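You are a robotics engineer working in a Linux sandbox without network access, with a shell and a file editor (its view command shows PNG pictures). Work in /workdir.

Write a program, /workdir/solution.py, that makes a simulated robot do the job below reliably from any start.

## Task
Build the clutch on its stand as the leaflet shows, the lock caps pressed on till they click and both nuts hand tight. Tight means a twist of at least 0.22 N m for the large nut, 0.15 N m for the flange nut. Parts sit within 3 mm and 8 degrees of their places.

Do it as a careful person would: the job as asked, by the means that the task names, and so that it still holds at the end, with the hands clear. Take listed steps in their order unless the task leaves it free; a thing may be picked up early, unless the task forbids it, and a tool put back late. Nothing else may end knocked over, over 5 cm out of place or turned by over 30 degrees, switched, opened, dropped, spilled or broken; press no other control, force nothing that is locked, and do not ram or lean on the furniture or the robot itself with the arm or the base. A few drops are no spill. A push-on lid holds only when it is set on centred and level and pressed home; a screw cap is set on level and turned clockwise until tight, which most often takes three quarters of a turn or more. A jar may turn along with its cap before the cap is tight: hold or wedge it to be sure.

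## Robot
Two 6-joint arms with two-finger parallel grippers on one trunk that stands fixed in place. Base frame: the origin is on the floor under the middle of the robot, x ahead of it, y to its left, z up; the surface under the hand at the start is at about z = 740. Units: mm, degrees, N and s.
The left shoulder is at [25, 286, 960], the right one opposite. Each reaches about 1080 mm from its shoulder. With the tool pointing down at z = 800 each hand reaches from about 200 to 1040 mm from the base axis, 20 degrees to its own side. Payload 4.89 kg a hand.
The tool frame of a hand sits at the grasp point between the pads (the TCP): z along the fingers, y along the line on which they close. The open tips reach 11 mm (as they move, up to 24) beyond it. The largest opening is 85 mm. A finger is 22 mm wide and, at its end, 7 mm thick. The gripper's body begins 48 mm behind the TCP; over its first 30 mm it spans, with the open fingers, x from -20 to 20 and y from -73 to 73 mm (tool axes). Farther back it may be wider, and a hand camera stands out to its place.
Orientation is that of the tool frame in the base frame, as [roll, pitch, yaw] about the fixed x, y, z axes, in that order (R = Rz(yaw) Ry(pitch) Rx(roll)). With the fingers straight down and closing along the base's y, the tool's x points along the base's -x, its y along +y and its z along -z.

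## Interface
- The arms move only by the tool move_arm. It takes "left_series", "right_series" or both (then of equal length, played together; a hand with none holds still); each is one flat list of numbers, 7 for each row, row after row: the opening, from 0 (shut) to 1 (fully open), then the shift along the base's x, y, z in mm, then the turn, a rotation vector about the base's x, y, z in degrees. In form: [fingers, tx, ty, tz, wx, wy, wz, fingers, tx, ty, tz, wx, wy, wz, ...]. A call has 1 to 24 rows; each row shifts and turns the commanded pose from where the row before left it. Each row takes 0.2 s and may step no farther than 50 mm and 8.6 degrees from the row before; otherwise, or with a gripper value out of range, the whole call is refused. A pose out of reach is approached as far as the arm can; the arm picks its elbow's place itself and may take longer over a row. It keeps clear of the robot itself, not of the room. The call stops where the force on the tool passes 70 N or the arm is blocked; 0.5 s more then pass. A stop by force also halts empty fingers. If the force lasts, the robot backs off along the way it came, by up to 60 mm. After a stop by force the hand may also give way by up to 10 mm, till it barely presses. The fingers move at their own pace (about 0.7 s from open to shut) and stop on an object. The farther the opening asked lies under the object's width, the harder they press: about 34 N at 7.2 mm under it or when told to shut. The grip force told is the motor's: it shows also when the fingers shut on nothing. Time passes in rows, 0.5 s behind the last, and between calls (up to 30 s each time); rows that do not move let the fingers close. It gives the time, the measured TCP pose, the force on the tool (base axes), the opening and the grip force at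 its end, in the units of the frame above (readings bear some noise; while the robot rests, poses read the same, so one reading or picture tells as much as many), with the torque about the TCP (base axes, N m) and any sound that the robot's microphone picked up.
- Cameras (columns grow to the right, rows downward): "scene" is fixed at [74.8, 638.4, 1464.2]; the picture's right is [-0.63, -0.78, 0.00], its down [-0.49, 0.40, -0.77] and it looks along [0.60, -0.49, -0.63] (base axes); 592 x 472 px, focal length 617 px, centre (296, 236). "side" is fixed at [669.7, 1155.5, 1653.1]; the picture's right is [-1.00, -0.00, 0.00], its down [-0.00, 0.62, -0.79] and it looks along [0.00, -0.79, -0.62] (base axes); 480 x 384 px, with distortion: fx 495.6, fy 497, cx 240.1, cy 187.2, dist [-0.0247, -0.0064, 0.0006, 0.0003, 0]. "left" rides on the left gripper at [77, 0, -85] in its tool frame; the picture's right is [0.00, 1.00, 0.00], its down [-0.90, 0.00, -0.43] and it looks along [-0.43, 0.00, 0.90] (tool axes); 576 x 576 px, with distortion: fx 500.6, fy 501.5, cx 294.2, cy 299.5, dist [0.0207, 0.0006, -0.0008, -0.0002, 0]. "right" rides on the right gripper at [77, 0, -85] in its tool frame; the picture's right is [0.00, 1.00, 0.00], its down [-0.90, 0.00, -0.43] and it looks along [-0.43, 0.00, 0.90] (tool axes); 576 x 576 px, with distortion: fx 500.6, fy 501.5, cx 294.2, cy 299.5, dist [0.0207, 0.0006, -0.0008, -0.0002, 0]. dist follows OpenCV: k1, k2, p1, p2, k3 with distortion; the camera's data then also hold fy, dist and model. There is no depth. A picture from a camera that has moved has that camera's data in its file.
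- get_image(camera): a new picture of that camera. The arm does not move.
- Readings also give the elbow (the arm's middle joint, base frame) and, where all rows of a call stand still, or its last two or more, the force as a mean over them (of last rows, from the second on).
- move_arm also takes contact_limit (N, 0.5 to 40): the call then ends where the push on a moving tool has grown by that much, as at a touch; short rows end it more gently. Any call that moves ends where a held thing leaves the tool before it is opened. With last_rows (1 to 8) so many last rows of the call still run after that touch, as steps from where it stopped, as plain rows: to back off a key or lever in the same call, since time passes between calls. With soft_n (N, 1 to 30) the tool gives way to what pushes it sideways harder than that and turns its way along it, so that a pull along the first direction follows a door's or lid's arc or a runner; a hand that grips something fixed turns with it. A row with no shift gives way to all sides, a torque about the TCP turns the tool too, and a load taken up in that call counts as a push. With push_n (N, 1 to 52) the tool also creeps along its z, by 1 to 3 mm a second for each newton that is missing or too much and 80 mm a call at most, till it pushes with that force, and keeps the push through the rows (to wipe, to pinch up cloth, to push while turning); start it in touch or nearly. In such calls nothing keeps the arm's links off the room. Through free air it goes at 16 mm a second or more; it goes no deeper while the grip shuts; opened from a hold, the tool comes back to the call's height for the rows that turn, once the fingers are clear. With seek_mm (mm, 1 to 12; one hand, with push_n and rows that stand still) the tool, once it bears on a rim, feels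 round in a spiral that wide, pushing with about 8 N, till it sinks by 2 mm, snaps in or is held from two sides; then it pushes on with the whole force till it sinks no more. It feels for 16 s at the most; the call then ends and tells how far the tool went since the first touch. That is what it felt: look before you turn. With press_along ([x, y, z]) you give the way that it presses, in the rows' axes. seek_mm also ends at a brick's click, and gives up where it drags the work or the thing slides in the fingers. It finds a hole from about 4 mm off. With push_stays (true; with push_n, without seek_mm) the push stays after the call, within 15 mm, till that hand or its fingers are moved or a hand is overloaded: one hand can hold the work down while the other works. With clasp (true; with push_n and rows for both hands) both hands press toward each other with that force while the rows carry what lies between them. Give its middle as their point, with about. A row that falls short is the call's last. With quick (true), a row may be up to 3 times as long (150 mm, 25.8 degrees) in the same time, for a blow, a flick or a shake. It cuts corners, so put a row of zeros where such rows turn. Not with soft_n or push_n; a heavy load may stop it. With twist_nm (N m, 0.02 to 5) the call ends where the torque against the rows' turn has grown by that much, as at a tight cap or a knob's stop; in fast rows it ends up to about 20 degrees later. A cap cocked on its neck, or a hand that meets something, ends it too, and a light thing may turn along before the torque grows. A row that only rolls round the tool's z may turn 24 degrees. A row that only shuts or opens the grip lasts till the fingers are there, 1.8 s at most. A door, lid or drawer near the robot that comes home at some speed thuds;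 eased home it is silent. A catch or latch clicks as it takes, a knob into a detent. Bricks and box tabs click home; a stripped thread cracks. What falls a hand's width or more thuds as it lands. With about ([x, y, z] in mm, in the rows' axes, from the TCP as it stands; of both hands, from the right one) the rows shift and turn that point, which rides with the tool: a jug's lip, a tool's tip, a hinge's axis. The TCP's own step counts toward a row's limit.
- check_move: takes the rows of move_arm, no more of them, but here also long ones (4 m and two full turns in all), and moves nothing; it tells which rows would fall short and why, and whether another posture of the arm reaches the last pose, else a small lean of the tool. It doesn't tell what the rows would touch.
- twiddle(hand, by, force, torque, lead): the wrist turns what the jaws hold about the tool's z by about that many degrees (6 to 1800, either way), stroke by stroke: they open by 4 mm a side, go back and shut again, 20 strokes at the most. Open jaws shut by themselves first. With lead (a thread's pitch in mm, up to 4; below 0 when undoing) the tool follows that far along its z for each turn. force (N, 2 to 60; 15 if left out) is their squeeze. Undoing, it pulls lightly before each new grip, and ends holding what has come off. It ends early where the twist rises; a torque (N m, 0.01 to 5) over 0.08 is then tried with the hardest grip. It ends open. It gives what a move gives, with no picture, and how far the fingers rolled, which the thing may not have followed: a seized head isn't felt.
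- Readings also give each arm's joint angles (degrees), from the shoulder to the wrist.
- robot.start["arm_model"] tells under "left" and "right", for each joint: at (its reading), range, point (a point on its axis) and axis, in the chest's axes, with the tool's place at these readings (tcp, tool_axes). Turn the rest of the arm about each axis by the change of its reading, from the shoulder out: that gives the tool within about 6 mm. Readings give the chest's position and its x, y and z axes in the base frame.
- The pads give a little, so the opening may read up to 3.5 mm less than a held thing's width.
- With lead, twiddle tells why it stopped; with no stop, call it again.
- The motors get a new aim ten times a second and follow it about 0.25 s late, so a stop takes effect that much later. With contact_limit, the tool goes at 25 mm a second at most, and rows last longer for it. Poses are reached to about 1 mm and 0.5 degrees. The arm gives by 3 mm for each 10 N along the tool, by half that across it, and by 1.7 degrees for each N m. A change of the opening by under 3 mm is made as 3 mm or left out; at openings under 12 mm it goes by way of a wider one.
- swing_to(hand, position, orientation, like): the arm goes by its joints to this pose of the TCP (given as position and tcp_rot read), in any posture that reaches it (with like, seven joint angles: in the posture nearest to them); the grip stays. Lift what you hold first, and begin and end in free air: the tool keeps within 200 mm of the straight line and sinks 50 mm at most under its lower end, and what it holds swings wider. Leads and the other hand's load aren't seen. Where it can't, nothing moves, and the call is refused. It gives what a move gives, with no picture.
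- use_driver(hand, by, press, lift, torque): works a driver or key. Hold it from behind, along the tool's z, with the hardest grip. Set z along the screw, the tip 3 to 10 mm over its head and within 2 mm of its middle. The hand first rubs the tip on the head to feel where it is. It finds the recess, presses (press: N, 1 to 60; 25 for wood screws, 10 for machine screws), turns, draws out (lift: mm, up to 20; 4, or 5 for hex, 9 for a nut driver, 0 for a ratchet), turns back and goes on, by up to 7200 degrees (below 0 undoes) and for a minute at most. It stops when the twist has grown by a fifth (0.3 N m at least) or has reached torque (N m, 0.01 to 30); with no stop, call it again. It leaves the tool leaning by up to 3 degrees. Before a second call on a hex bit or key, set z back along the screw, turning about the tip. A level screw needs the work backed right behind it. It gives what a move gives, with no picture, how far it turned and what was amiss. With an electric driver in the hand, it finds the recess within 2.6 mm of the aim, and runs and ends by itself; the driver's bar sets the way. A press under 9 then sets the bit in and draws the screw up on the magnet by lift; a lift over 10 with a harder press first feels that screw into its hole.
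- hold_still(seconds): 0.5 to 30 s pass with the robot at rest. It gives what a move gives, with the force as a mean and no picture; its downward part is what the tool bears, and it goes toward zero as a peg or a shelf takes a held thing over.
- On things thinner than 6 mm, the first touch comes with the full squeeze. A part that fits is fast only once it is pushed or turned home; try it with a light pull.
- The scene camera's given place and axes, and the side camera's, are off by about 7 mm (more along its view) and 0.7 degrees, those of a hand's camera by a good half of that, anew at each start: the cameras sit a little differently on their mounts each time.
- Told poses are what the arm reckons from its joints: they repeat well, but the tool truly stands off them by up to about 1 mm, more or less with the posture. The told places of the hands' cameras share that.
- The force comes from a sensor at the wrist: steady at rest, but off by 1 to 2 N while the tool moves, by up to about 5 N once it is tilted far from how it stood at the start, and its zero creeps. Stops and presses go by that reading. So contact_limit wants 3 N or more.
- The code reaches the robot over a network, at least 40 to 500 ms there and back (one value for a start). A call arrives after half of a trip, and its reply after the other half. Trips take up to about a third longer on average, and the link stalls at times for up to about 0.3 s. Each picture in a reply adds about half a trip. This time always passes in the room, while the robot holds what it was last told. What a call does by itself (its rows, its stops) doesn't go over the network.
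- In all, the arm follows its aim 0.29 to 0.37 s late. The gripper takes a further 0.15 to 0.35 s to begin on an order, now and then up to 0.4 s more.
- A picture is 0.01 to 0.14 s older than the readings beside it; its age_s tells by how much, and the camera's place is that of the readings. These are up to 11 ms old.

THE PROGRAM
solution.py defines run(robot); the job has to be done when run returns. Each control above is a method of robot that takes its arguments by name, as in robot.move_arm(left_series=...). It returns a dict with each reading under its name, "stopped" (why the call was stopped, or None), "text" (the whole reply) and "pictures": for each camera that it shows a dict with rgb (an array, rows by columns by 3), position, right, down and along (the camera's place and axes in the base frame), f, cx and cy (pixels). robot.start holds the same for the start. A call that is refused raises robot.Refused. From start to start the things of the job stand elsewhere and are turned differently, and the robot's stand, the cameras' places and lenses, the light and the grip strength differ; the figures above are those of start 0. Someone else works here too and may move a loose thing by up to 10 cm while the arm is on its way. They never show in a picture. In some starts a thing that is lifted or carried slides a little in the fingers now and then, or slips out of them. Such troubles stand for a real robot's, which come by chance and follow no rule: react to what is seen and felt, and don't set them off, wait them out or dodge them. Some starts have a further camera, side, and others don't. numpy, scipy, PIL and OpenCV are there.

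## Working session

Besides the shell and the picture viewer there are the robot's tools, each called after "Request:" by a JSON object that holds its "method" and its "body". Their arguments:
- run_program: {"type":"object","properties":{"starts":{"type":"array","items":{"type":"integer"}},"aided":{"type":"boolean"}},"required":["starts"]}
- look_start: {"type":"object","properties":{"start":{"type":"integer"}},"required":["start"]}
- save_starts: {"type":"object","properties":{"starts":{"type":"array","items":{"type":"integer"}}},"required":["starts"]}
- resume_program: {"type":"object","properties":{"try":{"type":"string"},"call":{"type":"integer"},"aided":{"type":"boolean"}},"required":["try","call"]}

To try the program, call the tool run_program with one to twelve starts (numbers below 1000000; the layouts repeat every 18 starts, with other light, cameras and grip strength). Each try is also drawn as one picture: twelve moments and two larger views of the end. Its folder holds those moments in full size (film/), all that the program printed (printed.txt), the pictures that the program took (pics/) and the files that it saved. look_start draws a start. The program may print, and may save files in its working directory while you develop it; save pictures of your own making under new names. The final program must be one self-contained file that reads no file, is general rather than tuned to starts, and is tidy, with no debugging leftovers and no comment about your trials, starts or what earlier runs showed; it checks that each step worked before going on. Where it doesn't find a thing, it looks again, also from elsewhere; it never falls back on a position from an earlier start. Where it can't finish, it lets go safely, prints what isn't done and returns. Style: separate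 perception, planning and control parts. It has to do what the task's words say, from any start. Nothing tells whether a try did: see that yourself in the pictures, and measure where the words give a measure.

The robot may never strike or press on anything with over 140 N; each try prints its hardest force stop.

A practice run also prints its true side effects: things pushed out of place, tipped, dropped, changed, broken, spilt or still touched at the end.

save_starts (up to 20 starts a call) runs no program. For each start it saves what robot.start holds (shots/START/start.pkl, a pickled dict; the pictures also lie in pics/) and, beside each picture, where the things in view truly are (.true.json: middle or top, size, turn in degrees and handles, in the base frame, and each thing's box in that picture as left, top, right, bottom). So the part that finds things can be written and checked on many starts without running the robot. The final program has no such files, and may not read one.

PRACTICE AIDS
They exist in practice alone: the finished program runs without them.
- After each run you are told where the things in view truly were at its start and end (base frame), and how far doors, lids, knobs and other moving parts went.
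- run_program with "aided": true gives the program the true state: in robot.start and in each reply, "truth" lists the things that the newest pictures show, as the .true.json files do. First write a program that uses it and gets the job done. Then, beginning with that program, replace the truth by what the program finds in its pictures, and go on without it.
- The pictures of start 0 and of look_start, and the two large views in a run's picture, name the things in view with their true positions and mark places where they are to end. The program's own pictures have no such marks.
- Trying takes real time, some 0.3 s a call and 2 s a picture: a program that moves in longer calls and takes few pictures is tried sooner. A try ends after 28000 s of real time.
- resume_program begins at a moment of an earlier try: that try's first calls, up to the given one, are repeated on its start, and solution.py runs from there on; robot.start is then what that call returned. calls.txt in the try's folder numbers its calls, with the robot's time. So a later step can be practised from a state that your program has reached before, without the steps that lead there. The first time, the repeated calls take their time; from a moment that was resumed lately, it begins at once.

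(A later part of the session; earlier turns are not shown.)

```bash
cd /workdir; cat src/52_skills.py src/60_job.py
```

```text
# ======================================================================================
# Control: what one arm can do in the scene
# ======================================================================================

class Setback(Exception):
    """Something did not go as planned; it may be tried again."""


class Worker:
    """An arm with its skills. `held` is the part between its fingers, in the tool frame."""

    def __init__(self, arm):
        self.arm, self.planner = arm, Planner(arm.reach)
        self.held, self.grasp, self.held_width = None, None, 0.0

    @property
    def scene(self):
        return self.planner.scene

    @property
    def load(self):
        """The held part in the base frame."""
        return self.held.at(self.arm.tool @ self.held.pose)

    # ---- moving and looking ----------------------------------------------------------

    def check_hold(self):
        if self.held and self.arm.width < max(self.held_width - 2.5, 0.5 * self.held_width):
            raise Setback(f"the {self.held.kind.name} has slipped from the fingers")

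    def go(self, *goals, slack=5, **options):
        unhindered = self.arm.move(*goals, **options)
        self.check_hold()
        if not unhindered or length(self.arm.tool.p - goals[-1].p) > slack:
            if unhindered or "blocked" in self.arm.stopped:
                self.planner.barred.append(self.arm.reach.posture(goals[-1] if unhindered else self.arm.tool))
            raise Setback("the arm did not get where it was sent")

    def travel(self, goal, height=TRAVEL_HEIGHT):
        """Goes up, across and down, and comes to rest."""
        start, planner = self.arm.tool, self.planner
        if self.held:
            way = planner.route(start, goal, self.held)
        else:
            way = [planner.lifted(tool, height) for tool in (start, goal)]
        self.go(*way, goal, rest=3)

    def descend_to(self, goal, width, least=0.0, without=None):
        """Travels to a pose among other things, and feels its way where it comes close to them."""
        room = max(least, headroom(self.planner.obstacles(goal.p, without), goal, width, 0, 8) + 8)
        self.travel(goal.moved(Z * room))
        if room:
            self.go(goal, speed=50, rest=1, contact_limit=8)

    def park(self):
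        self.travel(self.planner.parking())

    def look_at(self, point, distance=CLOSE, count=2):
        """Views of the point, from as near to the best vantages as the arm can reach."""
        self.arm.opening = FULL_OPENING
        roll = self.arm.reach.posture(self.arm.tool).roll
        views = []
        for tool in sorted(self.planner.vantages(self.arm.camera, point, distance, count),
                           key=lambda tool: abs(self.arm.reach.posture(tool).roll - roll)):
            try:
                self.travel(tool, LOOK_HEIGHT)
            except Setback:
                if self.arm.stopped:
                    raise
            views.append(self.arm.look())
        return views

    # ---- taking and leaving ----------------------------------------------------------

    def take(self, grasp):
        """Closes the fingers on a part, after a last look that it still lies there."""
        arm, part, name = self.arm, grasp.part, grasp.part.kind.name
        arm.opening = grasp.width + grasp.gap
        self.descend_to(grasp.tool @ Pose(-Z * STANDOFF), arm.opening)
        seen = fit(part, [arm.look()], self.scene.bodies(part), Belief(part.pose, (2, 2, 0.01), (0.01, 0.01, 3)))
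        if seen.score < min(FAINT, 0.6 * part.score) or length(seen.centre - part.centre) > 2:
            raise Setback(f"the {name} is not where it was")
        goal = seen.pose @ grasp.held.pose.inverse()
        self.go(goal @ Pose(-Z * (STANDOFF - 5)), speed=25)
        self.planner.failed.append(grasp.tool)
        arm.move(goal, speed=20, contact_limit=7)
        short = (goal.p - arm.tool.p) @ goal.axis
        if short > grasp.spare + 1:
            raise Setback(f"the fingers met something on their way to the {name}")
        arm.grip(grasp.width - part.kind.squeeze)
        if not max(grasp.width - 3.2, 1) < arm.width < grasp.width + 2.5:
            arm.grip(grasp.width + grasp.gap)
            raise Setback(f"the fingers did not close on the {name}")
        self.planner.failed.pop()
        view = arm.look()
        expected = arm.tool @ grasp.held.pose.moved(arm.tool.local(goal.p) * (1, 0, 1))
        self.held, self.grasp, self.held_width = part.at(arm.tool.inverse() @ expected), grasp, arm.width
        self.measure_hold(view)

    def measure_hold(self, view, carried=False):
        seen = fit_in_hand(self.load, view, self.arm.tool, carried)
        self.held = seen.at(self.arm.tool.inverse() @ seen.pose)

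    def lift(self):
        self.scene.forget(self.grasp.part)
        self.scene.suspect.clear()
        self.go(self.arm.tool.moved(Z * 22), speed=25, contact_limit=16)

    def let_go(self):
        """Opens the fingers a little and draws them off the part."""
        self.arm.grip(max(self.grasp.width, self.arm.width) + RELEASE_GAP)
        self.held = None
        self.go(self.arm.tool.moved(30 * (Z if self.arm.tool.tilt > 140 else -self.arm.tool.axis)), speed=50)

    def set_down(self, tool):
        """Leaves the held part on the ground; `tool` is the pose in which it touches."""
        self.travel(tool.moved(Z * 22))
        self.arm.move(tool.moved(-Z * 0.5), speed=12, contact_limit=5)
        self.check_hold()
        part = self.load
        self.let_go()
        self.scene.refuted.clear()
        self.scene.loose.append(Body(part.kind, part.pose, 1.0))

    # ---- building --------------------------------------------------------------------

    def height_over(self, step):
        return self.load.pose.p[2] - (self.scene.frame(step.host) @ step.seat).p[2]

    def lean_to(self, point):
        """Makes up for the arm's coarse steps: leans the hand a little, to bring a small part over the point."""
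        tool, foot = self.arm.tool, self.load.pose.p
        if self.held.shape.radius < 14:
            lean = swing(unit(foot - tool.p), unit(foot + flat(point - foot) - tool.p))
            self.go(tool.turned(unit(lean) * min(length(lean), 14 / self.held.shape.radius), tool.p))

    def insert(self, step, twist):
        """Brings the held part on to its pin or shaft, so far that it may be let go."""
        arm = self.arm

        def seat():
            return self.scene.frame(step.host) @ step.seat @ twist

        def tool_at(height):
            return (seat() @ self.held.pose.inverse()).moved(Z * height)

        self.descend_to(tool_at(step.lead + 10), self.grasp.width, least=10)
        for _ in range(3):
            view = arm.look()
            self.measure_hold(view, carried=True)
            self.scene.track_clutch([view], [self.load])
            room = headroom(self.planner.obstacles(tool_at(0).p), tool_at(0), self.grasp.width, RELEASE_GAP, 0.6)
            if room > step.slack + 0.5 or not arm.reach.allows(tool_at(0)):
                raise Setback(f"the {step.kind.name} has shifted in the fingers")
            self.go(tool_at(step.lead + 6), speed=25, rest=1)
            self.lean_to(seat().p)
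            arm.shift(Z * (max(room, step.thread - 1, 0) - 0.7 - self.height_over(step)), speed=15, contact_limit=6)
            self.check_hold()
            if self.height_over(step) > step.slack:
                arm.move(rest=4, push_n=10, seek_mm=2.5, press_along=[0, 0, -1])
                self.check_hold()
            if self.height_over(step) <= step.slack:
                return
            self.go(arm.tool.moved(Z * (step.lead + 10 - self.height_over(step))), speed=25, rest=2, contact_limit=25)
        raise Setback(f"the {step.kind.name} does not go on")

    def press(self, part, step):
        """Presses a part home with the shut fingers. Tells whether it clicked."""
        arm, point = self.arm, part.pose @ step.press
        outward = unit(flat(point - self.scene.stand.centre))
        tool = min((Pose(point - 1.5 * outward + Z * tip_reach(0), hand_turn(bearing(outward) + quarter))
                    for quarter in (-90, 90)), key=self.planner.strain)
        arm.opening = 0
        self.descend_to(tool.moved(Z * 4), 0, least=10)
        for force in (16, 24, 32) if step.click else (12,):
            arm.move(rest=8, push_n=force)
            if "snap" in " ".join(arm.heard):
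                break
        self.go(arm.tool.moved(Z * 30), speed=50, slack=15)
        return "snap" in " ".join(arm.heard)

    def regrip(self):
        """Takes the held nut anew, centred on the shaft, with the wrist wound back. Returns the free hand's torque."""
        arm, nut = self.arm, self.load
        arm.grip(self.grasp.width * 1.16 + 5)
        back = 60 * ((160 - arm.reach.posture(arm.tool).roll) // 60)
        if back > 0:
            arm.roll(-back, 23)
        height = nut.pose.p[2] + self.grasp.held.pose.p[2]
        arm.move(Pose(flat(self.scene.stand.pose.p) + Z * height, hand_turn(yaw_and_lean(arm.tool)[0])), speed=25)
        self.held = self.grasp.held.moved(Z * (arm.tool.p[2] - height))
        unloaded = arm.torque[2]
        arm.grip(0)
        return unloaded

    def screw(self, step):
        """Runs the held nut down its thread and tightens it. Tells whether it is tight."""
        arm = self.arm
        for _ in range(14):
            stroke, pace = max(15, arm.reach.posture(arm.tool).roll + 155), 15 if self.height_over(step) > 2.5 else 8
            free = arm.roll(stroke, pace, push_n=5, twist_nm=0.6 * step.torque)
            unloaded = self.regrip()
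            if not free and self.height_over(step) < 2.5 and self.tighten(step.torque, unloaded):
                return True
        return False

    def tighten(self, torque, unloaded):
        """Turns on in small steps till the nut bears the torque at rest."""
        twists = [0.0]
        for _ in range(50):
            self.arm.roll(1.0, 1.0, rest=2)
            twists.append(self.arm.torque[2] - unloaded)
            if min(twists[-1], np.mean(twists[-2:])) >= torque:
                print(f"  tight at {twists[-1]:.2f} N m")
                return True
        return False
# ======================================================================================
# The job
# ======================================================================================

TRIES = 7           # for each step
SEATED = 2.3        # how far any point of a part may be off its place


class Unfinished(Exception):
    """The job cannot go on."""


class Job:
    def __init__(self, robot):
        self.workers = {side: Worker(Arm(robot, side)) for side in ("left", "right")}
        self.worker = self.workers["left"]
        self.scene = None
        self.to_do = list(STEPS)

    def run(self):
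        try:
            self.get_to_know_the_bench()
            while self.to_do:
                self.carry_out(self.to_do[0])
                print(f"done: {self.to_do.pop(0).kind.name}")
        except Exception as why:    # whatever it is, the hand has to let go safely
            print(f"cannot go on: {why!r}")
            self.recover()
        with suppress(Setback):
            self.worker.park()
        print("not done: " + ", ".join(step.kind.name for step in self.to_do) if self.to_do else "the clutch is built")

    def use(self, side):
        """Hands the bench over to one arm."""
        if self.worker is not self.workers[side]:
            self.worker.park()
            self.worker = self.workers[side]
        return self.worker

    def worker_at(self, point):
        aside = point[1] - self.scene.stand.centre[1]
        return self.worker if abs(aside) < 60 else self.use("left" if aside > 0 else "right")

    # ---- finding things --------------------------------------------------------------

    def get_to_know_the_bench(self):
        for side, way in (("right", -Y), ("left", Y)):
            worker = self.use(side)
            stand = self.calibrate(worker)
            worker.planner.scene = self.scene = self.scene or Scene(stand)
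            worker.arm.offset = self.scene.stand.pose.p - stand.pose.p
            self.find_board(worker, way)

    def calibrate(self, worker):
        """Finds the stand with one arm's camera, and from several sides of it how that camera is mounted."""
        arm, planner = worker.arm, worker.planner
        places = [self.scene.stand.pose.p] if self.scene else []
        for place in places + [np.array([x, y, planner.level]) for y in (0, 250, -250) for x in (640, 450, 820)]:
            for view in worker.look_at(place, FAR, 1):
                view.mat = arm.mat = view.mat_tint()
                stand = find_stand(view, planner.level)
                if not stand:
                    continue
                tools, views = [], []
                for tool in planner.round_the_stand(arm.camera, stand):
                    worker.travel(tool, LOOK_HEIGHT)
                    tools.append(arm.tool)
                    views.append(arm.look())
                found = calibrate(views, stand)
                if found:
                    arm.learn_rig(tools, views)
                    arm.mount = found[0]
                    return found[1]
        raise Unfinished("the stand is not to be seen")

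    def find_board(self, worker, way):
        """Finds the board on one side of the stand, and the parts around it."""
        scene = self.scene
        for ahead, aside in product((0, -130, 130), (260, 400)):
            for view in worker.look_at(scene.stand.pose.p + ahead * X + aside * way, FAR, 1):
                board = find_board(view, scene.level)
                if not board or (board.centre - scene.stand.centre) @ way < 0:
                    continue
                views = [view for place in quarters(board) for view in worker.look_at(place, MIDDLING, 1)]
                board = max((fit_level(Body(kind, board.pose), views) for kind in BOARDS), key=score_of)
                if board.score > 0.3:
                    scene.boards.append(board)
                    scene.search(views, [kind for kind in PARTS if home_of(kind) is board.kind])
                    return
        raise Unfinished("a parts board is not to be seen")

    def sweeps(self, kind):
        """Lists of places to look at for a missing part, the likeliest first."""
        scene = self.scene
        boards = sorted(scene.boards, key=lambda board: board.kind is not home_of(kind))
        clutch = [*scene.stand.pose.p + polar(100, np.arange(45, 360, 90)), scene.stand.centre]
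        for body in [body for body in scene.lost[::-1] if body.kind is kind][:2]:
            near_the_stand = length(body.centre - scene.stand.centre) < 150
            yield [flat(body.centre) + Z * scene.level] + (clutch if near_the_stand else [])
        yield quarters(boards[0])
        yield clutch
        yield quarters(boards[1])
        low, high = scene.area.min(0), scene.area.max(0)
        for y in np.linspace(low[1] - 40, high[1] + 40, 7)[::1 if boards[0].centre[1] < boards[1].centre[1] else -1]:
            yield [np.array([x, y, scene.level]) for x in np.linspace(low[0], high[0] + 100, 4)]

    def look_for(self, kind, places):
        """Looks at one place after another till a further part of the kind shows. Returns all that might be one."""
        scene, leads = self.scene, []
        for place in places:
            if scene.wanting(kind) and not any(body in scene.trusted() for body in leads):
                clutch = length(place - scene.stand.centre) < 5
                views = self.worker_at(place).look_at(place, CLOSE if clutch else MIDDLING)
                leads += scene.search(views, [kind])
                if clutch and scene.wanting(kind):
                    leads += scene.comb_clutch(views, kind)
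        return leads

    def locate(self, kind):
        """A loose part of the kind, measured from close by; first of all one that has fallen on to the stand."""
        scene, leads = self.scene, []
        scene.refuted.clear()
        for places in chain([[]], self.sweeps(kind)):
            leads += self.look_for(kind, places)
            for _ in range(3):
                choice = scene.parts(kind) or [body for body in leads if not body.is_among(scene.refuted)]
                choice.sort(key=lambda body: -body.score - scene.on_the_stand(body.centre))
                part = choice and self.inspect(choice[0])
                if part:
                    return part
        for body in ranked(scene.refuted)[:2]:
            scene.refuted.clear()
            part = body.score > FAINT and self.inspect(body, FAINT)
            if part:
                return part
        raise Unfinished(f"no {kind.name} is to be seen")

    def inspect(self, part, bar=LIKELY):
        """Looks at a part and its neighbours from close by. Returns it if it is there."""
        scene = self.scene
        scene.forget(part)
        views = self.worker_at(part.centre).look_at(part.centre)
        scene.review(views)
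        seen = Body(part.kind, part.pose)
        if views:
            seen = scene.corrected(scene.recognise(part.kind, part.centre, views, [part]), views)
        if not (seen.score > bar and scene.admit(seen)):
            scene.refuted += [Body(part.kind, part.pose), seen]
            scene.lost += [part] if part.score > SURE else []
        scene.search(views, bar=0.5)
        return seen if seen in scene.loose else None

    # ---- building --------------------------------------------------------------------

    def put_aside(self, part):
        """Moves a part to a free spot, and stands it up as far as one grasp allows. Tells whether there was a way."""
        worker = self.worker
        planner = worker.planner
        grasps = planner.grasps(part)
        grasps.sort(key=lambda grasp: grasp.cost + planner.righting(grasp.held, grasp.width)[0])
        for grasp in islice(filter(planner.open_above, grasps), 10):
            tool = planner.to_set_down(grasp.held, grasp.width, part.centre, part)
            if tool:
                print(f"  laying the {part.kind.name} down anew")
                worker.take(grasp)
                worker.lift()
                worker.set_down(planner.to_set_down(worker.held, grasp.width, part.centre) or tool)
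                return True
        return False

    def fetch(self, step):
        """Takes a part for the step in a way in which it can go on. Returns how it will be turned against its seat."""
        for _ in range(6):
            part = self.locate(step.kind)
            planner = self.worker.planner
            neighbours = [other for other in self.scene.loose if other is not part and other.near(part, 20)]
            on_top = [other for other in neighbours if other.covers(part)]
            plan = None if on_top else planner.to_seat(planner.grasps(part), step)
            if plan:
                self.worker.take(plan[0])
                self.worker.lift()
                return plan[1]
            if on_top or not self.put_aside(part):
                if not any(seen and self.put_aside(seen) for seen in map(self.inspect, on_top or neighbours)):
                    self.scene.suspect.append(part)
                    break
        raise Setback(f"there is no way to take the {step.kind.name}")

    def look_at_seat(self, step):
        """The step's part if it is at or over its seat."""
        scene = self.scene
        views = self.worker.look_at(scene.frame(step.host) @ step.seat @ step.kind.shape.centre)
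        scene.track_clutch(views, [Body(step.kind, scene.frame(step.host) @ step.seat)])
        if step.kind is LARGE_NUT:
            scene.refit_plate(views)
        seated = Body(step.kind, scene.frame(step.host) @ step.seat)
        hints = [seated.moved(Z * height) for height in np.arange(0, min(step.lead, 26) + 1, 2.5)]
        part = scene.recognise(step.kind, seated.centre, views, hints)
        return part if part.score > LIKELY else None

    def carry_out(self, step):
        part, fast = None, not (step.click or step.torque)
        for worker in self.workers.values():
            worker.arm.heard.clear()
        for _ in range(TRIES):
            fallen = None
            try:
                if part is None:
                    twist = self.fetch(step)
                    self.worker.insert(step, twist)
                elif step.torque:
                    self.worker.take(self.worker.planner.grasps(part)[0])
                else:
                    fast = self.worker.press(part, step) or fast
                if step.torque:
                    fast = self.worker.screw(step)
                if self.worker.held:
                    self.worker.let_go()
            except Setback as why:
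                print(f"  {why}")
                fallen = self.recover()
            part = self.look_at_seat(step)
            if fallen and not part:
                self.look_for(fallen.kind, next(self.sweeps(fallen.kind)))
            if part:
                seat = self.scene.frame(step.host) @ step.seat
                if fast and step.misfit(part, seat) < SEATED:
                    self.scene.built.append(part)
                    return
                over = step.misfit(part, seat.moved(Z * (part.pose.p - seat.p)[2])) < SEATED
                if not (over and (step.torque or step.press is not None)):
                    print(f"  the {step.kind.name} does not sit right")
                    self.scene.loose.append(Body(part.kind, part.pose, 1.0))
                    part = None
        raise Unfinished(f"the {step.kind.name} would not go on")

    def recover(self):
        """Frees the hand and sets down what it still holds. Returns the part if that was lost instead."""
        worker, arm = self.worker, self.worker.arm
        if worker.held:
            with suppress(Setback):
                worker.check_hold()
                arm.shift(Z * 25, speed=25, contact_limit=25)
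                back = worker.grasp.part.pose @ worker.held.pose.inverse()
                if not arm.stopped:
                    worker.set_down(worker.planner.to_set_down(worker.held, worker.grasp.width, back.p) or back)
        fallen = worker.held and worker.load
        if fallen:
            self.scene.lost.append(fallen)
            arm.grip(worker.grasp.width + RELEASE_GAP)
            worker.held = None
        arm.shift(25 * (-arm.tool.axis if arm.tool.tilt > 140 else Z), speed=25)
        return fallen


def run(robot):
    Job(robot).run()
```

```bash
cd /workdir; cat src/30_vision.py; cat dev/hook.py dev/lib.py dev/ed.py dev/py dev/lg.sh; cat /tmp/t.py
```

```text
# ======================================================================================
# Perception: pictures, and the fit of a shape's edges to them
# ======================================================================================

# Logarithms of red and blue over green: of the bench's mat, roughly, and of other things against the mat.
MAT_TINT = np.array([-0.27, -0.16])
TINTS = {"mat": (0, 0), "wood": (0.43, -0.16), "grey": (0.28, 0.12), "yellow": (0.39, -0.39), "red": (1.05, 0.05),
         "blue": (-0.02, 0.43)}


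class View:
    """A picture with its camera's lens and pose; `mount` corrects the pose that was told."""

    def __init__(self, picture, told, mount, fingers=(), mat=MAT_TINT):
        self.rgb = np.asarray(picture["rgb"], np.uint8)
        self.focal = np.array([picture["f"], picture.get("fy", picture["f"])], float)
        self.middle = np.array([picture["cx"], picture["cy"]], float)
        self.distortion = np.array(picture.get("dist", np.zeros(5)), float)
        self.told, self.pose, self.fingers, self.mat = told, told @ mount, list(fingers), mat

    def project(self, points):
        local = self.pose.local(points)
        x, y = (np.clip(local[..., k] / np.maximum(local[..., 2], 1.0), -2, 2) for k in (0, 1))
        k1, k2, p1, p2, _ = self.distortion
        r2 = x * x + y * y
        gain = 1 + k1 * r2 + k2 * r2 * r2 + 2 * p1 * y + 2 * p2 * x
        return np.stack([x * gain + p2 * r2, y * gain + p1 * r2], -1) * self.focal + self.middle

    def rays(self, pixels):
        ideal = (np.asarray(pixels, float) - self.middle) / self.focal
        xy = cv2.undistortPoints(ideal.reshape(-1, 1, 2), np.eye(3), self.distortion).reshape(ideal.shape)
        return unit(np.concatenate([xy, np.ones_like(xy[..., :1])], -1) @ self.pose.R.T)

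    def on_level(self, pixels, z):
        rays = self.rays(pixels)
        return self.pose.p + rays * (z - self.pose.p[2]) / np.minimum(rays[..., 2:], -0.05)

    def scale(self, point):
        """Pixels for each mm at a point."""
        return self.focal[0] / max(self.pose.local(point)[2], 1.0)

    def shows(self, points, others=(), border=4):
        """Which of the points lie in the picture, hidden neither by the fingers nor by the others."""
        pixels = self.project(points)
        shown = np.all((pixels > border) & (pixels < np.array(self.rgb.shape[1::-1]) - 1 - border), -1)
        for body in [*self.fingers, *others]:
            if shown.any():
                shown[shown] = ~body.hides(points[shown], self.pose.p)
        return shown

    @cached_property
    def tints(self):
        logs = np.log(cv2.GaussianBlur(self.rgb.astype(np.float32), (0, 0), 0.8) + 2)
        return logs[..., ::2] - logs[..., 1:2]

    @cached_property
    def colours(self):
        """For each named colour the mask of the pixels that come nearest to it."""
        nearest = np.argmin([length(self.tints - np.float32(self.mat + tint)) for tint in TINTS.values()], 0)
        return {name: np.uint8(nearest == k) for k, name in enumerate(TINTS)}

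    def mat_tint(self):
        """The tint that the mat has in this camera."""
        tints, mat = self.tints[::4, ::4].reshape(-1, 2), self.mat
        for spread in (0.25, 0.15, 0.1):
            mat = np.median(np.vstack([mat, tints[length(tints - mat) < spread]]), 0)
        return mat

    def coloured(self, points, colour):
        return sample(self.colours[colour], self.project(points)[None], cv2.INTER_NEAREST)[0]

    @cached_property
    def slopes(self):
        smooth = cv2.GaussianBlur(self.rgb.astype(np.float32), (0, 0), 0.7)
        return cv2.Scharr(smooth, -1, 1, 0) / 32, cv2.Scharr(smooth, -1, 0, 1) / 32

    @cached_property
    def grain(self):
        """The slope that an edge must have to stand out."""
        gx, gy = self.slopes
        return 1.5 + 1.5 * float(np.median(np.sqrt(dot(gx, gx) + dot(gy, gy))[::4, ::4]))

    @cached_property
    def directions(self):
        """For each pixel the doubled angle of its slope, as a complex number that is 1 long on an edge."""
        gx, gy = self.slopes
        xx, yy, xy = dot(gx, gx), dot(gy, gy), dot(gx, gy)
        return ((xx - yy + 2j * xy) / (xx + yy + self.grain ** 2)).astype(np.complex64)


def sample(image, pixels, mode=cv2.INTER_LINEAR):
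    pixels = pixels.astype(np.float32)
    return cv2.remap(image, pixels[..., 0], pixels[..., 1], mode, borderMode=cv2.BORDER_REPLICATE)


class Outline:
    """The edges of a body that should show in a view."""

    def __init__(self, view, body, others=()):
        points, tangents, weights = body.shape.edges(body.pose.local(view.pose.p))
        shown = view.shows(body.pose @ points, others)
        self.view, self.others, self.whole = view, others, weights.sum()
        self.points, self.tangents, self.weights = points[shown], tangents[shown], weights[shown]

    def drawn(self, pose):
        """Pixels of the edge points, and the normals of the edges there."""
        pixels = self.view.project(pose @ self.points)
        ahead = self.view.project(pose @ (self.points + 0.1 * self.tangents)) - pixels
        return pixels, unit(ahead[:, ::-1] * (1, -1))

    def match(self, pose, reach):
        """For each edge point the offset in pixels to the likeliest edge in the picture, and its clarity."""
        pixels, normals = self.drawn(pose)
        steps = np.arange(-np.ceil(reach) - 0.5, np.ceil(reach) + 0.6, 0.5)
        line = pixels[:, None] + normals[:, None] * steps[:, None]
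        gx, gy = (sample(slope, line, cv2.INTER_CUBIC) for slope in self.view.slopes)
        nx, ny = normals[:, 0, None, None], normals[:, 1, None, None]
        across, along = length(gx * nx + gy * ny), length(gx * ny - gy * nx)
        clarity = (across ** 2 / (across ** 2 + 3 * along ** 2 + self.view.grain ** 2))[:, 1:-1]
        before, here, after = across[:, :-2], across[:, 1:-1], across[:, 2:]
        clarity = clarity * ((here >= before) & (here > after))
        best = np.argmax(clarity * here ** 0.3 * np.exp(-0.7 * (steps[1:-1] / reach) ** 2), 1)
        before, here, after, clarity = (a[np.arange(len(best)), best] for a in (before, here, after, clarity))
        offsets = steps[1 + best] + np.clip(0.25 * (after - before) / np.maximum(2 * here - before - after, 1e-6),
                                            -0.25, 0.25)
        return pixels + normals * offsets[:, None], offsets, clarity

    def planes(self, pose, reach):
        """Normals of the planes through the camera and the matched edges, in pixels for each mm, with weights."""
        found, _, clarity = self.match(pose, reach)
        normals = unit(np.cross(self.tangents @ pose.R.T, self.view.rays(found)))
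        gains = self.view.focal[0] / length(pose @ self.points - self.view.pose.p)
        return normals * gains[:, None], self.weights * clarity ** 2

    def support(self, pose):
        """The weight of the edges that the picture bears out."""
        _, offsets, clarity = self.match(pose, 2.0)
        slack = 0.6 + 0.2 * self.view.scale(pose @ self.points[0])
        return self.weights @ (clarity * np.exp(-0.5 * (offsets / slack) ** 2))


def outlines_of(body, views, others=()):
    others = [other for other in others if other.near(body, 30)]
    outlines = [Outline(view, body, others) for view in views]
    return [o for o in outlines if len(o.points) >= 8 and o.weights.sum() > 0.12 * o.whole]


def judged(body, outlines):
    """The body with its score, from 0 to 1: how much of what should show of it does show, in its colour."""
    if not outlines:
        return Body(body.kind, body.pose)
    borne, whole = sum(o.support(body.pose) for o in outlines), 3.0 + sum(o.weights.sum() for o in outlines)
    if body.kind.colour:
        core = body.pose @ body.shape.core
        shown = [(o.view, core[o.view.shows(core, o.others)]) for o in outlines]
        hits = [view.coloured(points, body.kind.colour) for view, points in shown if len(points)]
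        borne *= min(1.0, 2 * np.concatenate([[1], *hits]).mean())
    return Body(body.kind, body.pose, borne / whole, whole)


@dataclass
class Belief:
    """A pose with its spread along and about three axes, from which a fit may depart at a cost."""
    pose: Pose
    shift: tuple = (30, 30, 30)
    twist: tuple = (30, 30, 30)
    axes: np.ndarray = field(default_factory=lambda: np.eye(3))

    def rows(self, pose, centre):
        gain = np.kron(np.eye(2), self.axes.T) / np.array([*self.shift, *self.twist], float)[:, None]
        return gain, gain @ np.r_[pose @ centre - self.pose @ centre, turn_vector(pose.R @ self.pose.R.T)]


def fit(body, views, others=(), belief=None, reaches=(6, 4, 2.5, 1.5)):
    """Moves the body till its edges lie on those in the views."""
    pose, centre = body.pose, body.shape.centre
    belief = belief or Belief(pose)
    outlines, drawn = outlines_of(body, views, others), pose
    for reach in reaches:
        if not outlines:
            break
        normals, weights = (np.concatenate(a) for a in zip(*(o.planes(pose, reach) for o in outlines)))
        points = np.vstack([o.points for o in outlines])
        eyes = np.vstack([np.tile(o.view.pose.p, (len(o.points), 1)) for o in outlines])
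        for softness in (0.8, 0.5, 0.35, 0.35):
            placed, pivot = pose @ points, pose @ centre
            misses = dot(normals, placed - eyes)
            slopes = np.hstack([normals, np.radians(np.cross(placed - pivot, normals))])
            weighted = slopes.T * (0.5 * weights / (1 + (misses / (softness * reach)) ** 2))
            gain, departure = belief.rows(pose, centre)
            step = -np.linalg.solve(weighted @ slopes + gain.T @ gain, weighted @ misses + gain.T @ departure)
            pose = pose.turned(step[3:], pivot).moved(step[:3])
        if length(pose @ centre - drawn @ centre) + length(turn_vector(pose.R @ drawn.R.T)) / 2 > 1:
            outlines, drawn = outlines_of(body.at(pose), views, others), pose
    return judged(body.at(pose), outlines)


def slide(body, view, span, others=()):
    """Shifts the body on its level, by up to span, to where its edges agree best with one view."""
    outline = Outline(view, body, others)
    if len(outline.points) < 8:
        return Body(body.kind, body.pose, 0.0)
    pixels, normals = outline.drawn(body.pose)
    thin = slice(None, None, 1 + len(pixels) // 250)
    pixels, normals, weights = np.round(pixels[thin]).astype(int), normals[thin], outline.weights[thin]
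    reach = int(np.ceil(span * view.scale(body.centre)))
    field_ = np.pad(view.directions, reach)
    total = np.zeros((2 * reach + 1,) * 2, np.complex64)
    for (u, v), factor in zip(pixels, (weights * (normals[:, 0] - 1j * normals[:, 1]) ** 2).astype(np.complex64)):
        total += factor * field_[v:v + 2 * reach + 1, u:u + 2 * reach + 1]
    v, u = np.unravel_index(np.argmax(total.real), total.shape)
    goal = view.on_level(view.project(body.centre) + (u - reach, v - reach), body.centre[2])
    return Body(body.kind, body.pose.moved(goal - body.centre), total.real[v, u] / (3.0 + weights.sum()))


def calibrate(views, stand):
    """Finds the correction of a hand camera's pose, and the stand's place, from views of the stand."""
    matches = []
    for view in views:
        near = slide(stand, view, 14)
        alone = fit(near, [view], belief=Belief(near.pose, (8, 8, 8), (1, 1, 1)), reaches=(12, 8, 5, 3, 2, 1.5))
        if alone.score > 0.3:
            outline = Outline(view, alone)
            normals, weights = outline.planes(alone.pose, 1.5)
            matches.append((view.told, outline.points, normals @ view.pose.R * np.sqrt(weights)[:, None]))
    if len(matches) < 4:
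        return None

    def misses(x):
        mount = Pose(x[:3], turn(x[3:6]))
        rows = [dot(normals, (told @ mount).local(points + x[6:])) for told, points, normals in matches]
        return np.concatenate(rows + [x[:3] / 8, x[3:6]])

    x = np.r_[np.zeros(6), stand.pose.p]
    x = least_squares(misses, x).x
    x = least_squares(misses, x, loss="soft_l1", f_scale=0.5).x
    return Pose(x[:3], turn(x[3:6])), Body(STAND, Pose(x[6:]))


def told_pose(picture):
    axes = np.stack([picture["right"], picture["down"], picture["along"]], 1)
    return Pose(picture["position"], Rotation.from_matrix(axes).as_matrix())
import pickle,time,os,sys,functools,io
np.set_printoptions(precision=2,suppress=True,linewidth=220)
_T0=time.time();_N=dict(call=0,pic=0,clock=0);_V=[]
def log(*a):
    with open('log.txt','a') as f: f.write('%4.0f %4.0f c%d '%(time.time()-_T0,_N['clock'],_N['call'])+' '.join(map(str,a))+'\n')
_print=print
class _Abort(BaseException): pass
def print(*a):
    log('>>',*a);s=str(a[0])
    if s.startswith('done'): _N['bad']=0;return
    _print(*a);_N['bad']=_N.get('bad',0)+1
    if _N['bad']>PATIENCE: raise _Abort()
PATIENCE=3
def say(b): return '%s c(%.1f %.1f %.2f) yaw %.1f tilt %.1f s %.2f'%(b.kind.name,*b.centre,b.pose.yaw,b.pose.tilt,b.score) if b else 'None'
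_KINDS={k.name:k for k in (*PARTS,*BOARDS,STAND,FINGER)}
def _b(b): return (b.kind.name,b.pose.p,b.pose.R,b.score)
def _B(t): return Body(_KINDS[t[0]],Pose(t[1],t[2]),t[3])
def _after(cls,name):
    def deco(g):
        f=getattr(cls,name)
        @functools.wraps(f)
        def w(self,*a,**k):
            r=f(self,*a,**k);g(self,r,*a,**k);return r
        setattr(cls,name,w)
    return deco
class _Rob:
    def __init__(s,r): s.r=r;s.start=r.start;s.Refused=r.Refused
    def get_image(s,**k): _N['call']+=1;return s.r.get_image(**k)
    def move_arm(s,**k): _N['call']+=1;r=s.r.move_arm(**k);_N['clock']=r['clock'];s.last=r;return r
@_after(Arm,'_take')
def _(a,r,rep): a.force=np.array(rep[a.side+'_wrist_force'],float)
@_after(Arm,'_send')
def _(a,r,rows,**k):
    rep=a.robot.last
    if a.stopped or rep.get('heard') or 'push_n' in k or sys._getframe(3).f_code.co_name=='tighten':
        log('   send',{x:v for x,v in k.items() if x!='press_along'},'p',a.tool.p,'roll %.1f'%a.reach.posture(a.tool).roll,'F',a.force,'T',a.torque,'w',a.width,(a.stopped or '')[:100],{x:v for x,v in rep.items() if not x.startswith(('left','right','chest','stopped')) and x not in('text','clock','truth','pictures')} or '')
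@_after(Arm,'look')
def _(a,v):
    v.n=_N['call'];j=_N.get('job');sc=j.scene;w=j.workers[a.side]
    pickle.dump(dict(jpg=cv2.imencode('.png',v.rgb)[1],lens=(v.focal,v.middle,v.distortion),pose=(v.pose.p,v.pose.R),tool=(a.tool.p,a.tool.R),width=a.width,mat=a.mat,side=a.side,why=[sys._getframe(i).f_code.co_name for i in(2,3)],
        held=w.held and _b(w.held),scene=sc and [[_b(b) for b in L] for L in(sc.built,sc.boards,sc.loose)]),open('v%03d.pkl'%v.n,'wb'))
_rec=Scene.recognise
def _r(s,kind,centre,views,hints=()):
    b=_rec(s,kind,centre,views,hints)
    if hints: log('  rec',[v.n for v in views],say(b),'d',b.centre-hints[0].centre,'gap %.1f'%(b.skin[:,2]-s.ground(b.centre[None])[0]).min());pickle.dump(([v.n for v in views],_b(b),centre,[_b(h) for h in hints]),open('r%03d.pkl'%views[0].n,'wb'))
    return b
Scene.recognise=_r
@_after(Job,'find_board')
def _(j,r,w,way): log('board',say(j.scene.boards[-1]),'mount',w.arm.mount.p,'offset',w.arm.offset,'bias',w.arm.bias,'\n'+'; '.join('%s %.2f'%(b.kind.name,b.score) for b in j.scene.loose))
_take=Worker.take
def _t(w,g):
    log('  take',g.part.kind.name,'w %.0f gap %d cost %.1f spare %.1f lean %.0f yaw %.0f'%(g.width,g.gap,g.cost,g.spare,180-g.tool.tilt,yaw_and_lean(g.tool)[0]),'held',g.held.centre);_take(w,g)
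@_after(Arm,'grip')
def _(a,r,o):
    if sys._getframe(2).f_code.co_name=='take': log('  grip %.1f -> %.1f'%(o,a.width),a.tool.p,a.force)
Worker.take=_t
_mh=Worker.measure_hold
def _m(w,v,**k):
    a=w.held;_mh(w,v,**k);b=w.held;log('  hold',v.n,'s %.2f'%b.score,'moved',b.centre-a.centre,turn_vector(b.pose.R@a.pose.R.T),'w',w.arm.width);pickle.dump(([v.n],_b(w.load)),open('r%03d.pkl'%v.n,'wb'))
Worker.measure_hold=_m
_tc=Scene.track_clutch
def _c(s,v,o=()):
    a=s.frame();_tc(s,v,o);b=s.frame();log('  track',(b.p-a.p)[:2],'%.2f'%(b.yaw-a.yaw))
Scene.track_clutch=_c
@_after(Worker,'insert')
def _(w,r,step,tw): log('  inserted',w.load.pose.p-(w.scene.frame(step.host)@step.seat).p,'F',w.arm.force)
def _save(j):
    S=dict(scene=[[_b(b) for b in L] for L in(j.scene.built,j.scene.boards,j.scene.loose)],level=j.scene.level,todo=len(j.to_do),side=j.worker.arm.side,
      arms={k:(w.arm.bias,w.arm.offset,(w.arm.mount.p,w.arm.mount.R),(w.arm.rig.p,w.arm.rig.R),w.arm.mat,w.arm.opening,w.arm.step_axes) for k,w in j.workers.items()},call=_N['call'])
    pickle.dump(S,open('s%02d.pkl'%(len(STEPS)-len(j.to_do)),'wb'));log('STEP',len(STEPS)-len(j.to_do),j.to_do[0].kind.name)
_co=Job.carry_out
def _o(j,step):
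    _save(j)
    if len(STEPS)-len(j.to_do)>=UNTIL: raise Unfinished('enough')
    _co(j,step)
Job.carry_out=_o
RESUME=None;UNTIL=99
def run(robot):
    if RESUME: robot.start['pictures']=pickle.load(open('/workdir/shots/0/start.pkl','rb'))['pictures']
    j=_N['job']=Job(_Rob(robot))
    if RESUME:
        S=pickle.load(open('/workdir/runs/'+RESUME,'rb'));sc=j.scene=Scene(_B(S['scene'][0][0]));sc.level=S['level'];sc.built,sc.boards,sc.loose=[[_B(t) for t in L] for L in S['scene']]
        j.to_do=j.to_do[-S['todo']:];j.worker=j.workers[S['side']];j.get_to_know_the_bench=lambda:None;_N['call']=S['call']
        for k,w in j.workers.items():
            a=w.arm;a.bias,a.offset,m,r,a.mat,a.opening,a.step_axes=S['arms'][k];a.mount=Pose(*m);a.rig=Pose(*r);a._take(robot.start);w.planner.scene=sc
    try: j.run()
    except _Abort: _print('aborted')
    log('END',time.strftime('%H:%M:%S'))
import sys,pickle,time,glob,os
sys.path.insert(0,'/workdir/dev')
import build
_t=build.text(); open('/tmp/lib_all.py','w').write(_t); exec(compile(_t,'/tmp/lib_all.py','exec'))
from mont import mont
from truth import things
np.set_printoptions(precision=2,suppress=True,linewidth=200)
exec(open('/workdir/dev/draw.py').read())
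def old_view(e,mount=Pose()):
    p=e['pic'];r=e['read'];s=e['side']
    C=Rotation.from_matrix(np.stack([p['right'],p['down'],p['along']],1)).as_matrix()
    tool=Pose(r[s+'_position'],Rotation.from_euler('xyz',r[s+'_tcp_rot'],degrees=True).as_matrix())
    v=View(p,Pose(p['position'],C),mount,finger_bodies(tool,r[s+'_grip_width']));v.tool=tool;v.e=e
    return v
KIND={'clutch stand':STAND,'drive plate':PLATE,'clutch drum':DRUM,'retaining ring':RING,'brass spacer':SPACER,'thick washer':WASHER,'clutch shoe':SHOE,'rubber damper':DAMPER,'clutch spring':SPRING,'large nut':LARGE_NUT,'flange nut':FLANGE_NUT,'lock cap':CAP}
BYNAME={k.name:k for k in (*PARTS,*BOARDS,STAND,FINGER)};BYNAME.update(plate=PLATE,ring=RING,cap=CAP)
_P0=pickle.load(open('/workdir/shots/0/start.pkl','rb'))['pictures']['left']
def kept(f):
    d=pickle.load(open(f,'rb'));v=View({**_P0,'rgb':d['rgb']},Pose(*d['pose']),Pose(),[Body(FINGER,Pose(*x)) for x in d['fingers']])
    B=lambda L:[Body(BYNAME[k],Pose(p,R)) for k,p,R in L]
    return v,B(d['bodies']),B(d['others'])
import json
from PIL import Image
def pic_view(f,mount=Pose(),width=None,rig=None):
    p=json.load(open(f[:-4]+'.json'));p['rgb']=np.array(Image.open(f).convert('RGB'));t=told_pose(p)
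    return View(p,t,mount,finger_bodies(t@rig.inverse(),width) if rig else ())
def _B(t): return Body(BYNAME[t[0]],Pose(t[1],t[2]),t[3])
def rundir(r): return glob.glob('/workdir/runs/%03d_*'%r)[0] if isinstance(r,int) else '/workdir/runs/%03d_start%d'%r
def mkscene(L):
    sc=Scene(_B(L[0][0]));sc.built,sc.boards,sc.loose=[[_B(t) for t in l] for l in L];return sc
def reach_of(r,side):
    s=int(rundir(r).split('start')[1]);f='/workdir/shots/%d/start.pkl'
    st=pickle.load(open(f%s if os.path.exists(f%s) else f%(s%18),'rb'))
    return Reach(st['arm_model'][side],Pose(st['chest position'],np.array(st['chest axes']).T))
def state(r,k):
    S=pickle.load(open(rundir(r)+'/s%02d.pkl'%k,'rb'));return mkscene(S['scene']),S
def V(r,n):
    d=pickle.load(open(rundir(r)+'/v%03d.pkl'%n,'rb'));tool=Pose(*d['tool'])
    v=View({**_P0,'rgb':cv2.imdecode(d['jpg'],1)},Pose(*d['pose']),Pose(),finger_bodies(tool,d['width']),d['mat'])
    v.focal,v.middle,v.distortion=d['lens'];v.tool=tool;v.d=d;v.n=n;v.scene=d['scene'] and mkscene(d['scene'])
    v.load=d['held'] and _B(d['held']).at(tool@_B(d['held']).pose)
    return v
def RES(r,n):
    t=pickle.load(open(rundir(r)+'/r%03d.pkl'%n,'rb'));return [V(r,k) for k in t[0]],_B(t[1]),t
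def P(R,n):
    f=glob.glob(rundir(R)+'/pics/%03d_*.png'%n)
    return pic_view(f[0]) if f else None
def pics(R,a,b): return [(n,v) for n in range(a,b) for v in [P(R,n)] if v]
def crop(v,c,half,size=280,g=0.7):
    return np.uint8(255*(overlay(v,[centred(CAP,np.array(c,float),np.eye(3))],size,dots=False,half=half*v.scale(np.array(c,float)))/255.)**g)
def rebuild(R,xy,upto,ns):
    """scene and view maker of a run without hook (right arm)"""
    L=[v for n,v in pics(R,1,60)][:7];mat=L[0].mat_tint()
    for v in L: v.mat=mat
    mount,stand=calibrate(L[1:],Body(STAND,Pose((*xy,740))))
    tool=Pose(np.zeros(3));rig=Pose((77,0,-85),Rotation.from_matrix(np.array([(0,1,0),(-.9,0,-.43),(-.43,0,.9)]).T).as_matrix())
    def view(n,w=85):
        v=pic_view(glob.glob(rundir(R)+'/pics/%03d_*.png'%n)[0],mount,w,rig);v.mat=mat;v.n=n;v.tool=v.told@rig.inverse();return v
    vs=[view(n) for n in ns];top=None
    for yaw in range(0,120,3):
        f=upright(stand.pose.p,yaw);s=sum(judged(b,outlines_of(b,vs)).score for b in [Body(st.kind,f@st.seat) for st in STEPS[8:11]])
        top=max(top or (0,0),(s,yaw))
    sc=Scene(stand);sc.built+=[Body(st.kind,upright(stand.pose.p,top[1])@st.seat) for st in STEPS[:upto]];sc.track_clutch(vs)
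    return sc,view
def sub(f,a,b):
    f='/workdir/src/'+f if '/' not in f else f
    t=open(f).read();assert t.count(a)==1,(f,t.count(a),a);open(f,'w').write(t.replace(a,b))
def cut(f,a,b,new):
    f='/workdir/src/'+f if '/' not in f else f
    t=open(f).read();i=t.index(a);j=t.index(b,i) if b else len(t);open(f,'w').write(t[:i]+new+t[j:])
#!/bin/bash
OMP_NUM_THREADS=1 PYTHONPATH=$PYTHONPATH:/workdir/dev exec python3 "$@"
#!/bin/bash
# compact log
sed -E "s/stopped in row ([0-9]+) \((left|right) hand\): /STOP\1 /; s/the force on the tool changed.*/force/; s/the torque grew.*/twist/; s/'the (left|right) tool went since the first touch'/went/; s/ +/ /g; s/^ ?[0-9]+ //; s/'contact_limit'/cl/; s/\[ /[/g" /workdir/runs/$1/log.txt | grep -v -E "taken w|>> done" | cut -c1-${W:-150}
PATIENCE=12
```

```bash
cd /workdir; grep -h " board " runs/03[0-2]_*/log.txt | grep -o "mount.*" | head -30; cat src/40_reach.py
```

```text
mount [ 1.1  -0.48 -0.22] offset [0. 0. 0.] bias [ 0.47 -0.26 -0.26] 
mount [1.35 0.23 0.07] offset [0.37 0.34 0.12] bias [ 0.55  0.66 -0.08] 
mount [ 0.46 -0.17 -2.47] offset [0. 0. 0.] bias [ 0.04 -0.38 -0.11] 
mount [-1.13  3.13  5.4 ] offset [ 0.5  -0.2   0.18] bias [ 0.65 -0.58  0.23] 
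mount [ 1.47  0.05 -3.12] offset [0. 0. 0.] bias [ 0.16 -0.13  0.39] 
mount [-0.03  1.18 -5.58] offset [ 0.78 -0.3  -1.8 ] bias [ 0.77  0.3  -0.22] 
mount [3.96 1.78 2.08] offset [0. 0. 0.] bias [-0.13  0.53  0.21] 
mount [-3.71  3.69 -0.7 ] offset [-0.82 -0.85  0.55] bias [-0.97  0.13 -0.02] 
mount [-1.96  1.14  1.78] offset [0. 0. 0.] bias [-0.59 -0.1   0.33] 
mount [ 1.21  3.52 -3.99] offset [ 0.52 -0.93  0.56] bias [-0.05 -0.86 -0.09] 
mount [ 1.84 -0.73  1.94] offset [0. 0. 0.] bias [-0.2  -0.18  0.39] 
mount [ 0.16  0.75 -8.85] offset [0.64 0.85 0.69] bias [ 0.45 -0.55 -0.  ] 
mount [ 0.38 -0.19  0.52] offset [0. 0. 0.] bias [-0.46  0.   -0.19] 
mount [ 2.45 -0.69  3.76] offset [-0.01 -0.47 -0.04] bias [-0.19 -0.7   0.29] 
mount [-2.73  0.23  5.  ] offset [0. 0. 0.] bias [-0.29 -0.09  0.14] 
mount [ 0.98 -0.44  0.08] offset [-0.06 -1.16  0.06] bias [-0.14 -0.85 -0.03] 
mount [-0.88  4.73 -2.71] offset [0. 0. 0.] bias [-0.42 -0.16  0.09] 
mount [ 5.5  -0.05 -1.05] offset [ 0.38 -0.33  0.17] bias [ 0.19 -0.53  0.36] 
mount [ 3.73 -0.17 -2.15] offset [0. 0. 0.] bias [-0.1   0.43 -0.21] 
mount [ 2.38 -0.48 -7.61] offset [-1.09 -0.29  0.48] bias [-1.06  0.07  0.34] 
mount [-0.15 -1.6   8.87] offset [0. 0. 0.] bias [ 0.39 -0.14  0.68] 
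mount [-3.82 -1.86 -3.78] offset [-0.15  0.59 -0.67] bias [0.58 0.48 0.18] 
mount [ 0.5  -2.44  2.84] offset [0. 0. 0.] bias [0.22 0.21 0.24] 
mount [ 1.8  -2.12  2.86] offset [-0.72  0.55 -0.86] bias [-0.11  0.84 -0.32] 
# ======================================================================================
# Planning: what an arm can reach
# ======================================================================================

DOWN = np.diag([-1.0, 1.0, -1.0])


def hand_turn(yaw, lean=(0, 0, 0)):
    """The orientation of a tool that points down, with its camera looking toward yaw, and then leans."""
    return turn(lean) @ turn(Z * yaw) @ DOWN


def yaw_and_lean(tool):
    lean = swing(-Z, tool.axis)
    return bearing(turn(-lean) @ -tool.R[:, 0]), lean


@dataclass
class Posture:
    heading: float      # of the plane in which the arm bends
    roll: float         # of the last joint
    bend: float         # of the joint before it
    span: float         # from the shoulder to the wrist
    joints: np.ndarray  # elbow, wrist, and the two corners from there to the hand


class Reach:
    """The kinematics of one arm in closed form."""

    def __init__(self, model, chest):
        points, tcp = chest @ model["point"], chest @ model["tcp"]
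        axes = np.array(model["axis"]) @ chest.R.T
        in_plane = points - np.outer((points - points[0]) @ axes[1], axes[1])
        self.shoulder = points[0]
        self.offset = (points[6] - points[0]) @ axes[1]
        self.upper, self.fore = length(in_plane[3] - in_plane[0]), length(in_plane[4] - in_plane[3])
        self.hand = abs((points[5] - tcp) @ axes[6])
        self.wrist = abs((points[6] - points[5]) @ axes[5])

    def posture(self, tool):
        corner = tool.p - self.hand * tool.axis
        out = flat(corner - self.shoulder)
        heading = bearing(out) - np.degrees(np.arcsin(np.clip(self.offset / length(out), -1, 1)))
        across = polar(1, heading + 90)
        link = unit(np.cross(tool.axis, across))
        wrist = corner - self.wrist * link - self.offset * across
        span = length(wrist - self.shoulder)
        rise = np.arccos(np.clip((self.upper ** 2 + span ** 2 - self.fore ** 2) / (2 * self.upper * span), -1, 1))
        elbow = self.shoulder + turn(-across * np.degrees(rise)) @ unit(wrist - self.shoulder) * self.upper
        roll = np.degrees(np.arctan2(-link @ tool.R[:, 1], -link @ tool.R[:, 0]))
        bend = np.degrees(np.arccos(np.clip(across @ tool.axis, -1, 1)))
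        return Posture(heading, roll, bend, span, np.array([elbow, wrist, corner - self.wrist * link, corner]))

    def allows(self, tool):
        posture = self.posture(tool)
        return (160 < posture.span < self.upper + self.fore - 8 and abs(posture.roll) < 173
                and 20 < posture.bend < 160)

    def unwound(self, tool):
        """Yaw and lean of the tool, with the yaw counted the way the last joint can turn to it."""
        yaw, lean = yaw_and_lean(tool)
        posture = self.posture(tool)
        near = posture.heading + posture.roll
        return near + wrap(yaw - near), lean

    def path(self, start, goal, stride, twist=np.inf):
        """Evenly spaced poses from start to goal, less than a stride and a twist apart."""
        (yaw, lean), (end_yaw, end_lean) = self.unwound(start), self.unwound(goal)
        count = int(max(length(goal.p - start.p) / stride, (abs(end_yaw - yaw) + length(end_lean - lean)) / twist)) + 1
        return [Pose(start.p + share * (goal.p - start.p),
                     hand_turn(yaw + share * (end_yaw - yaw), lean + share * (end_lean - lean)))
                for share in np.linspace(0, 1, count + 1)]
```

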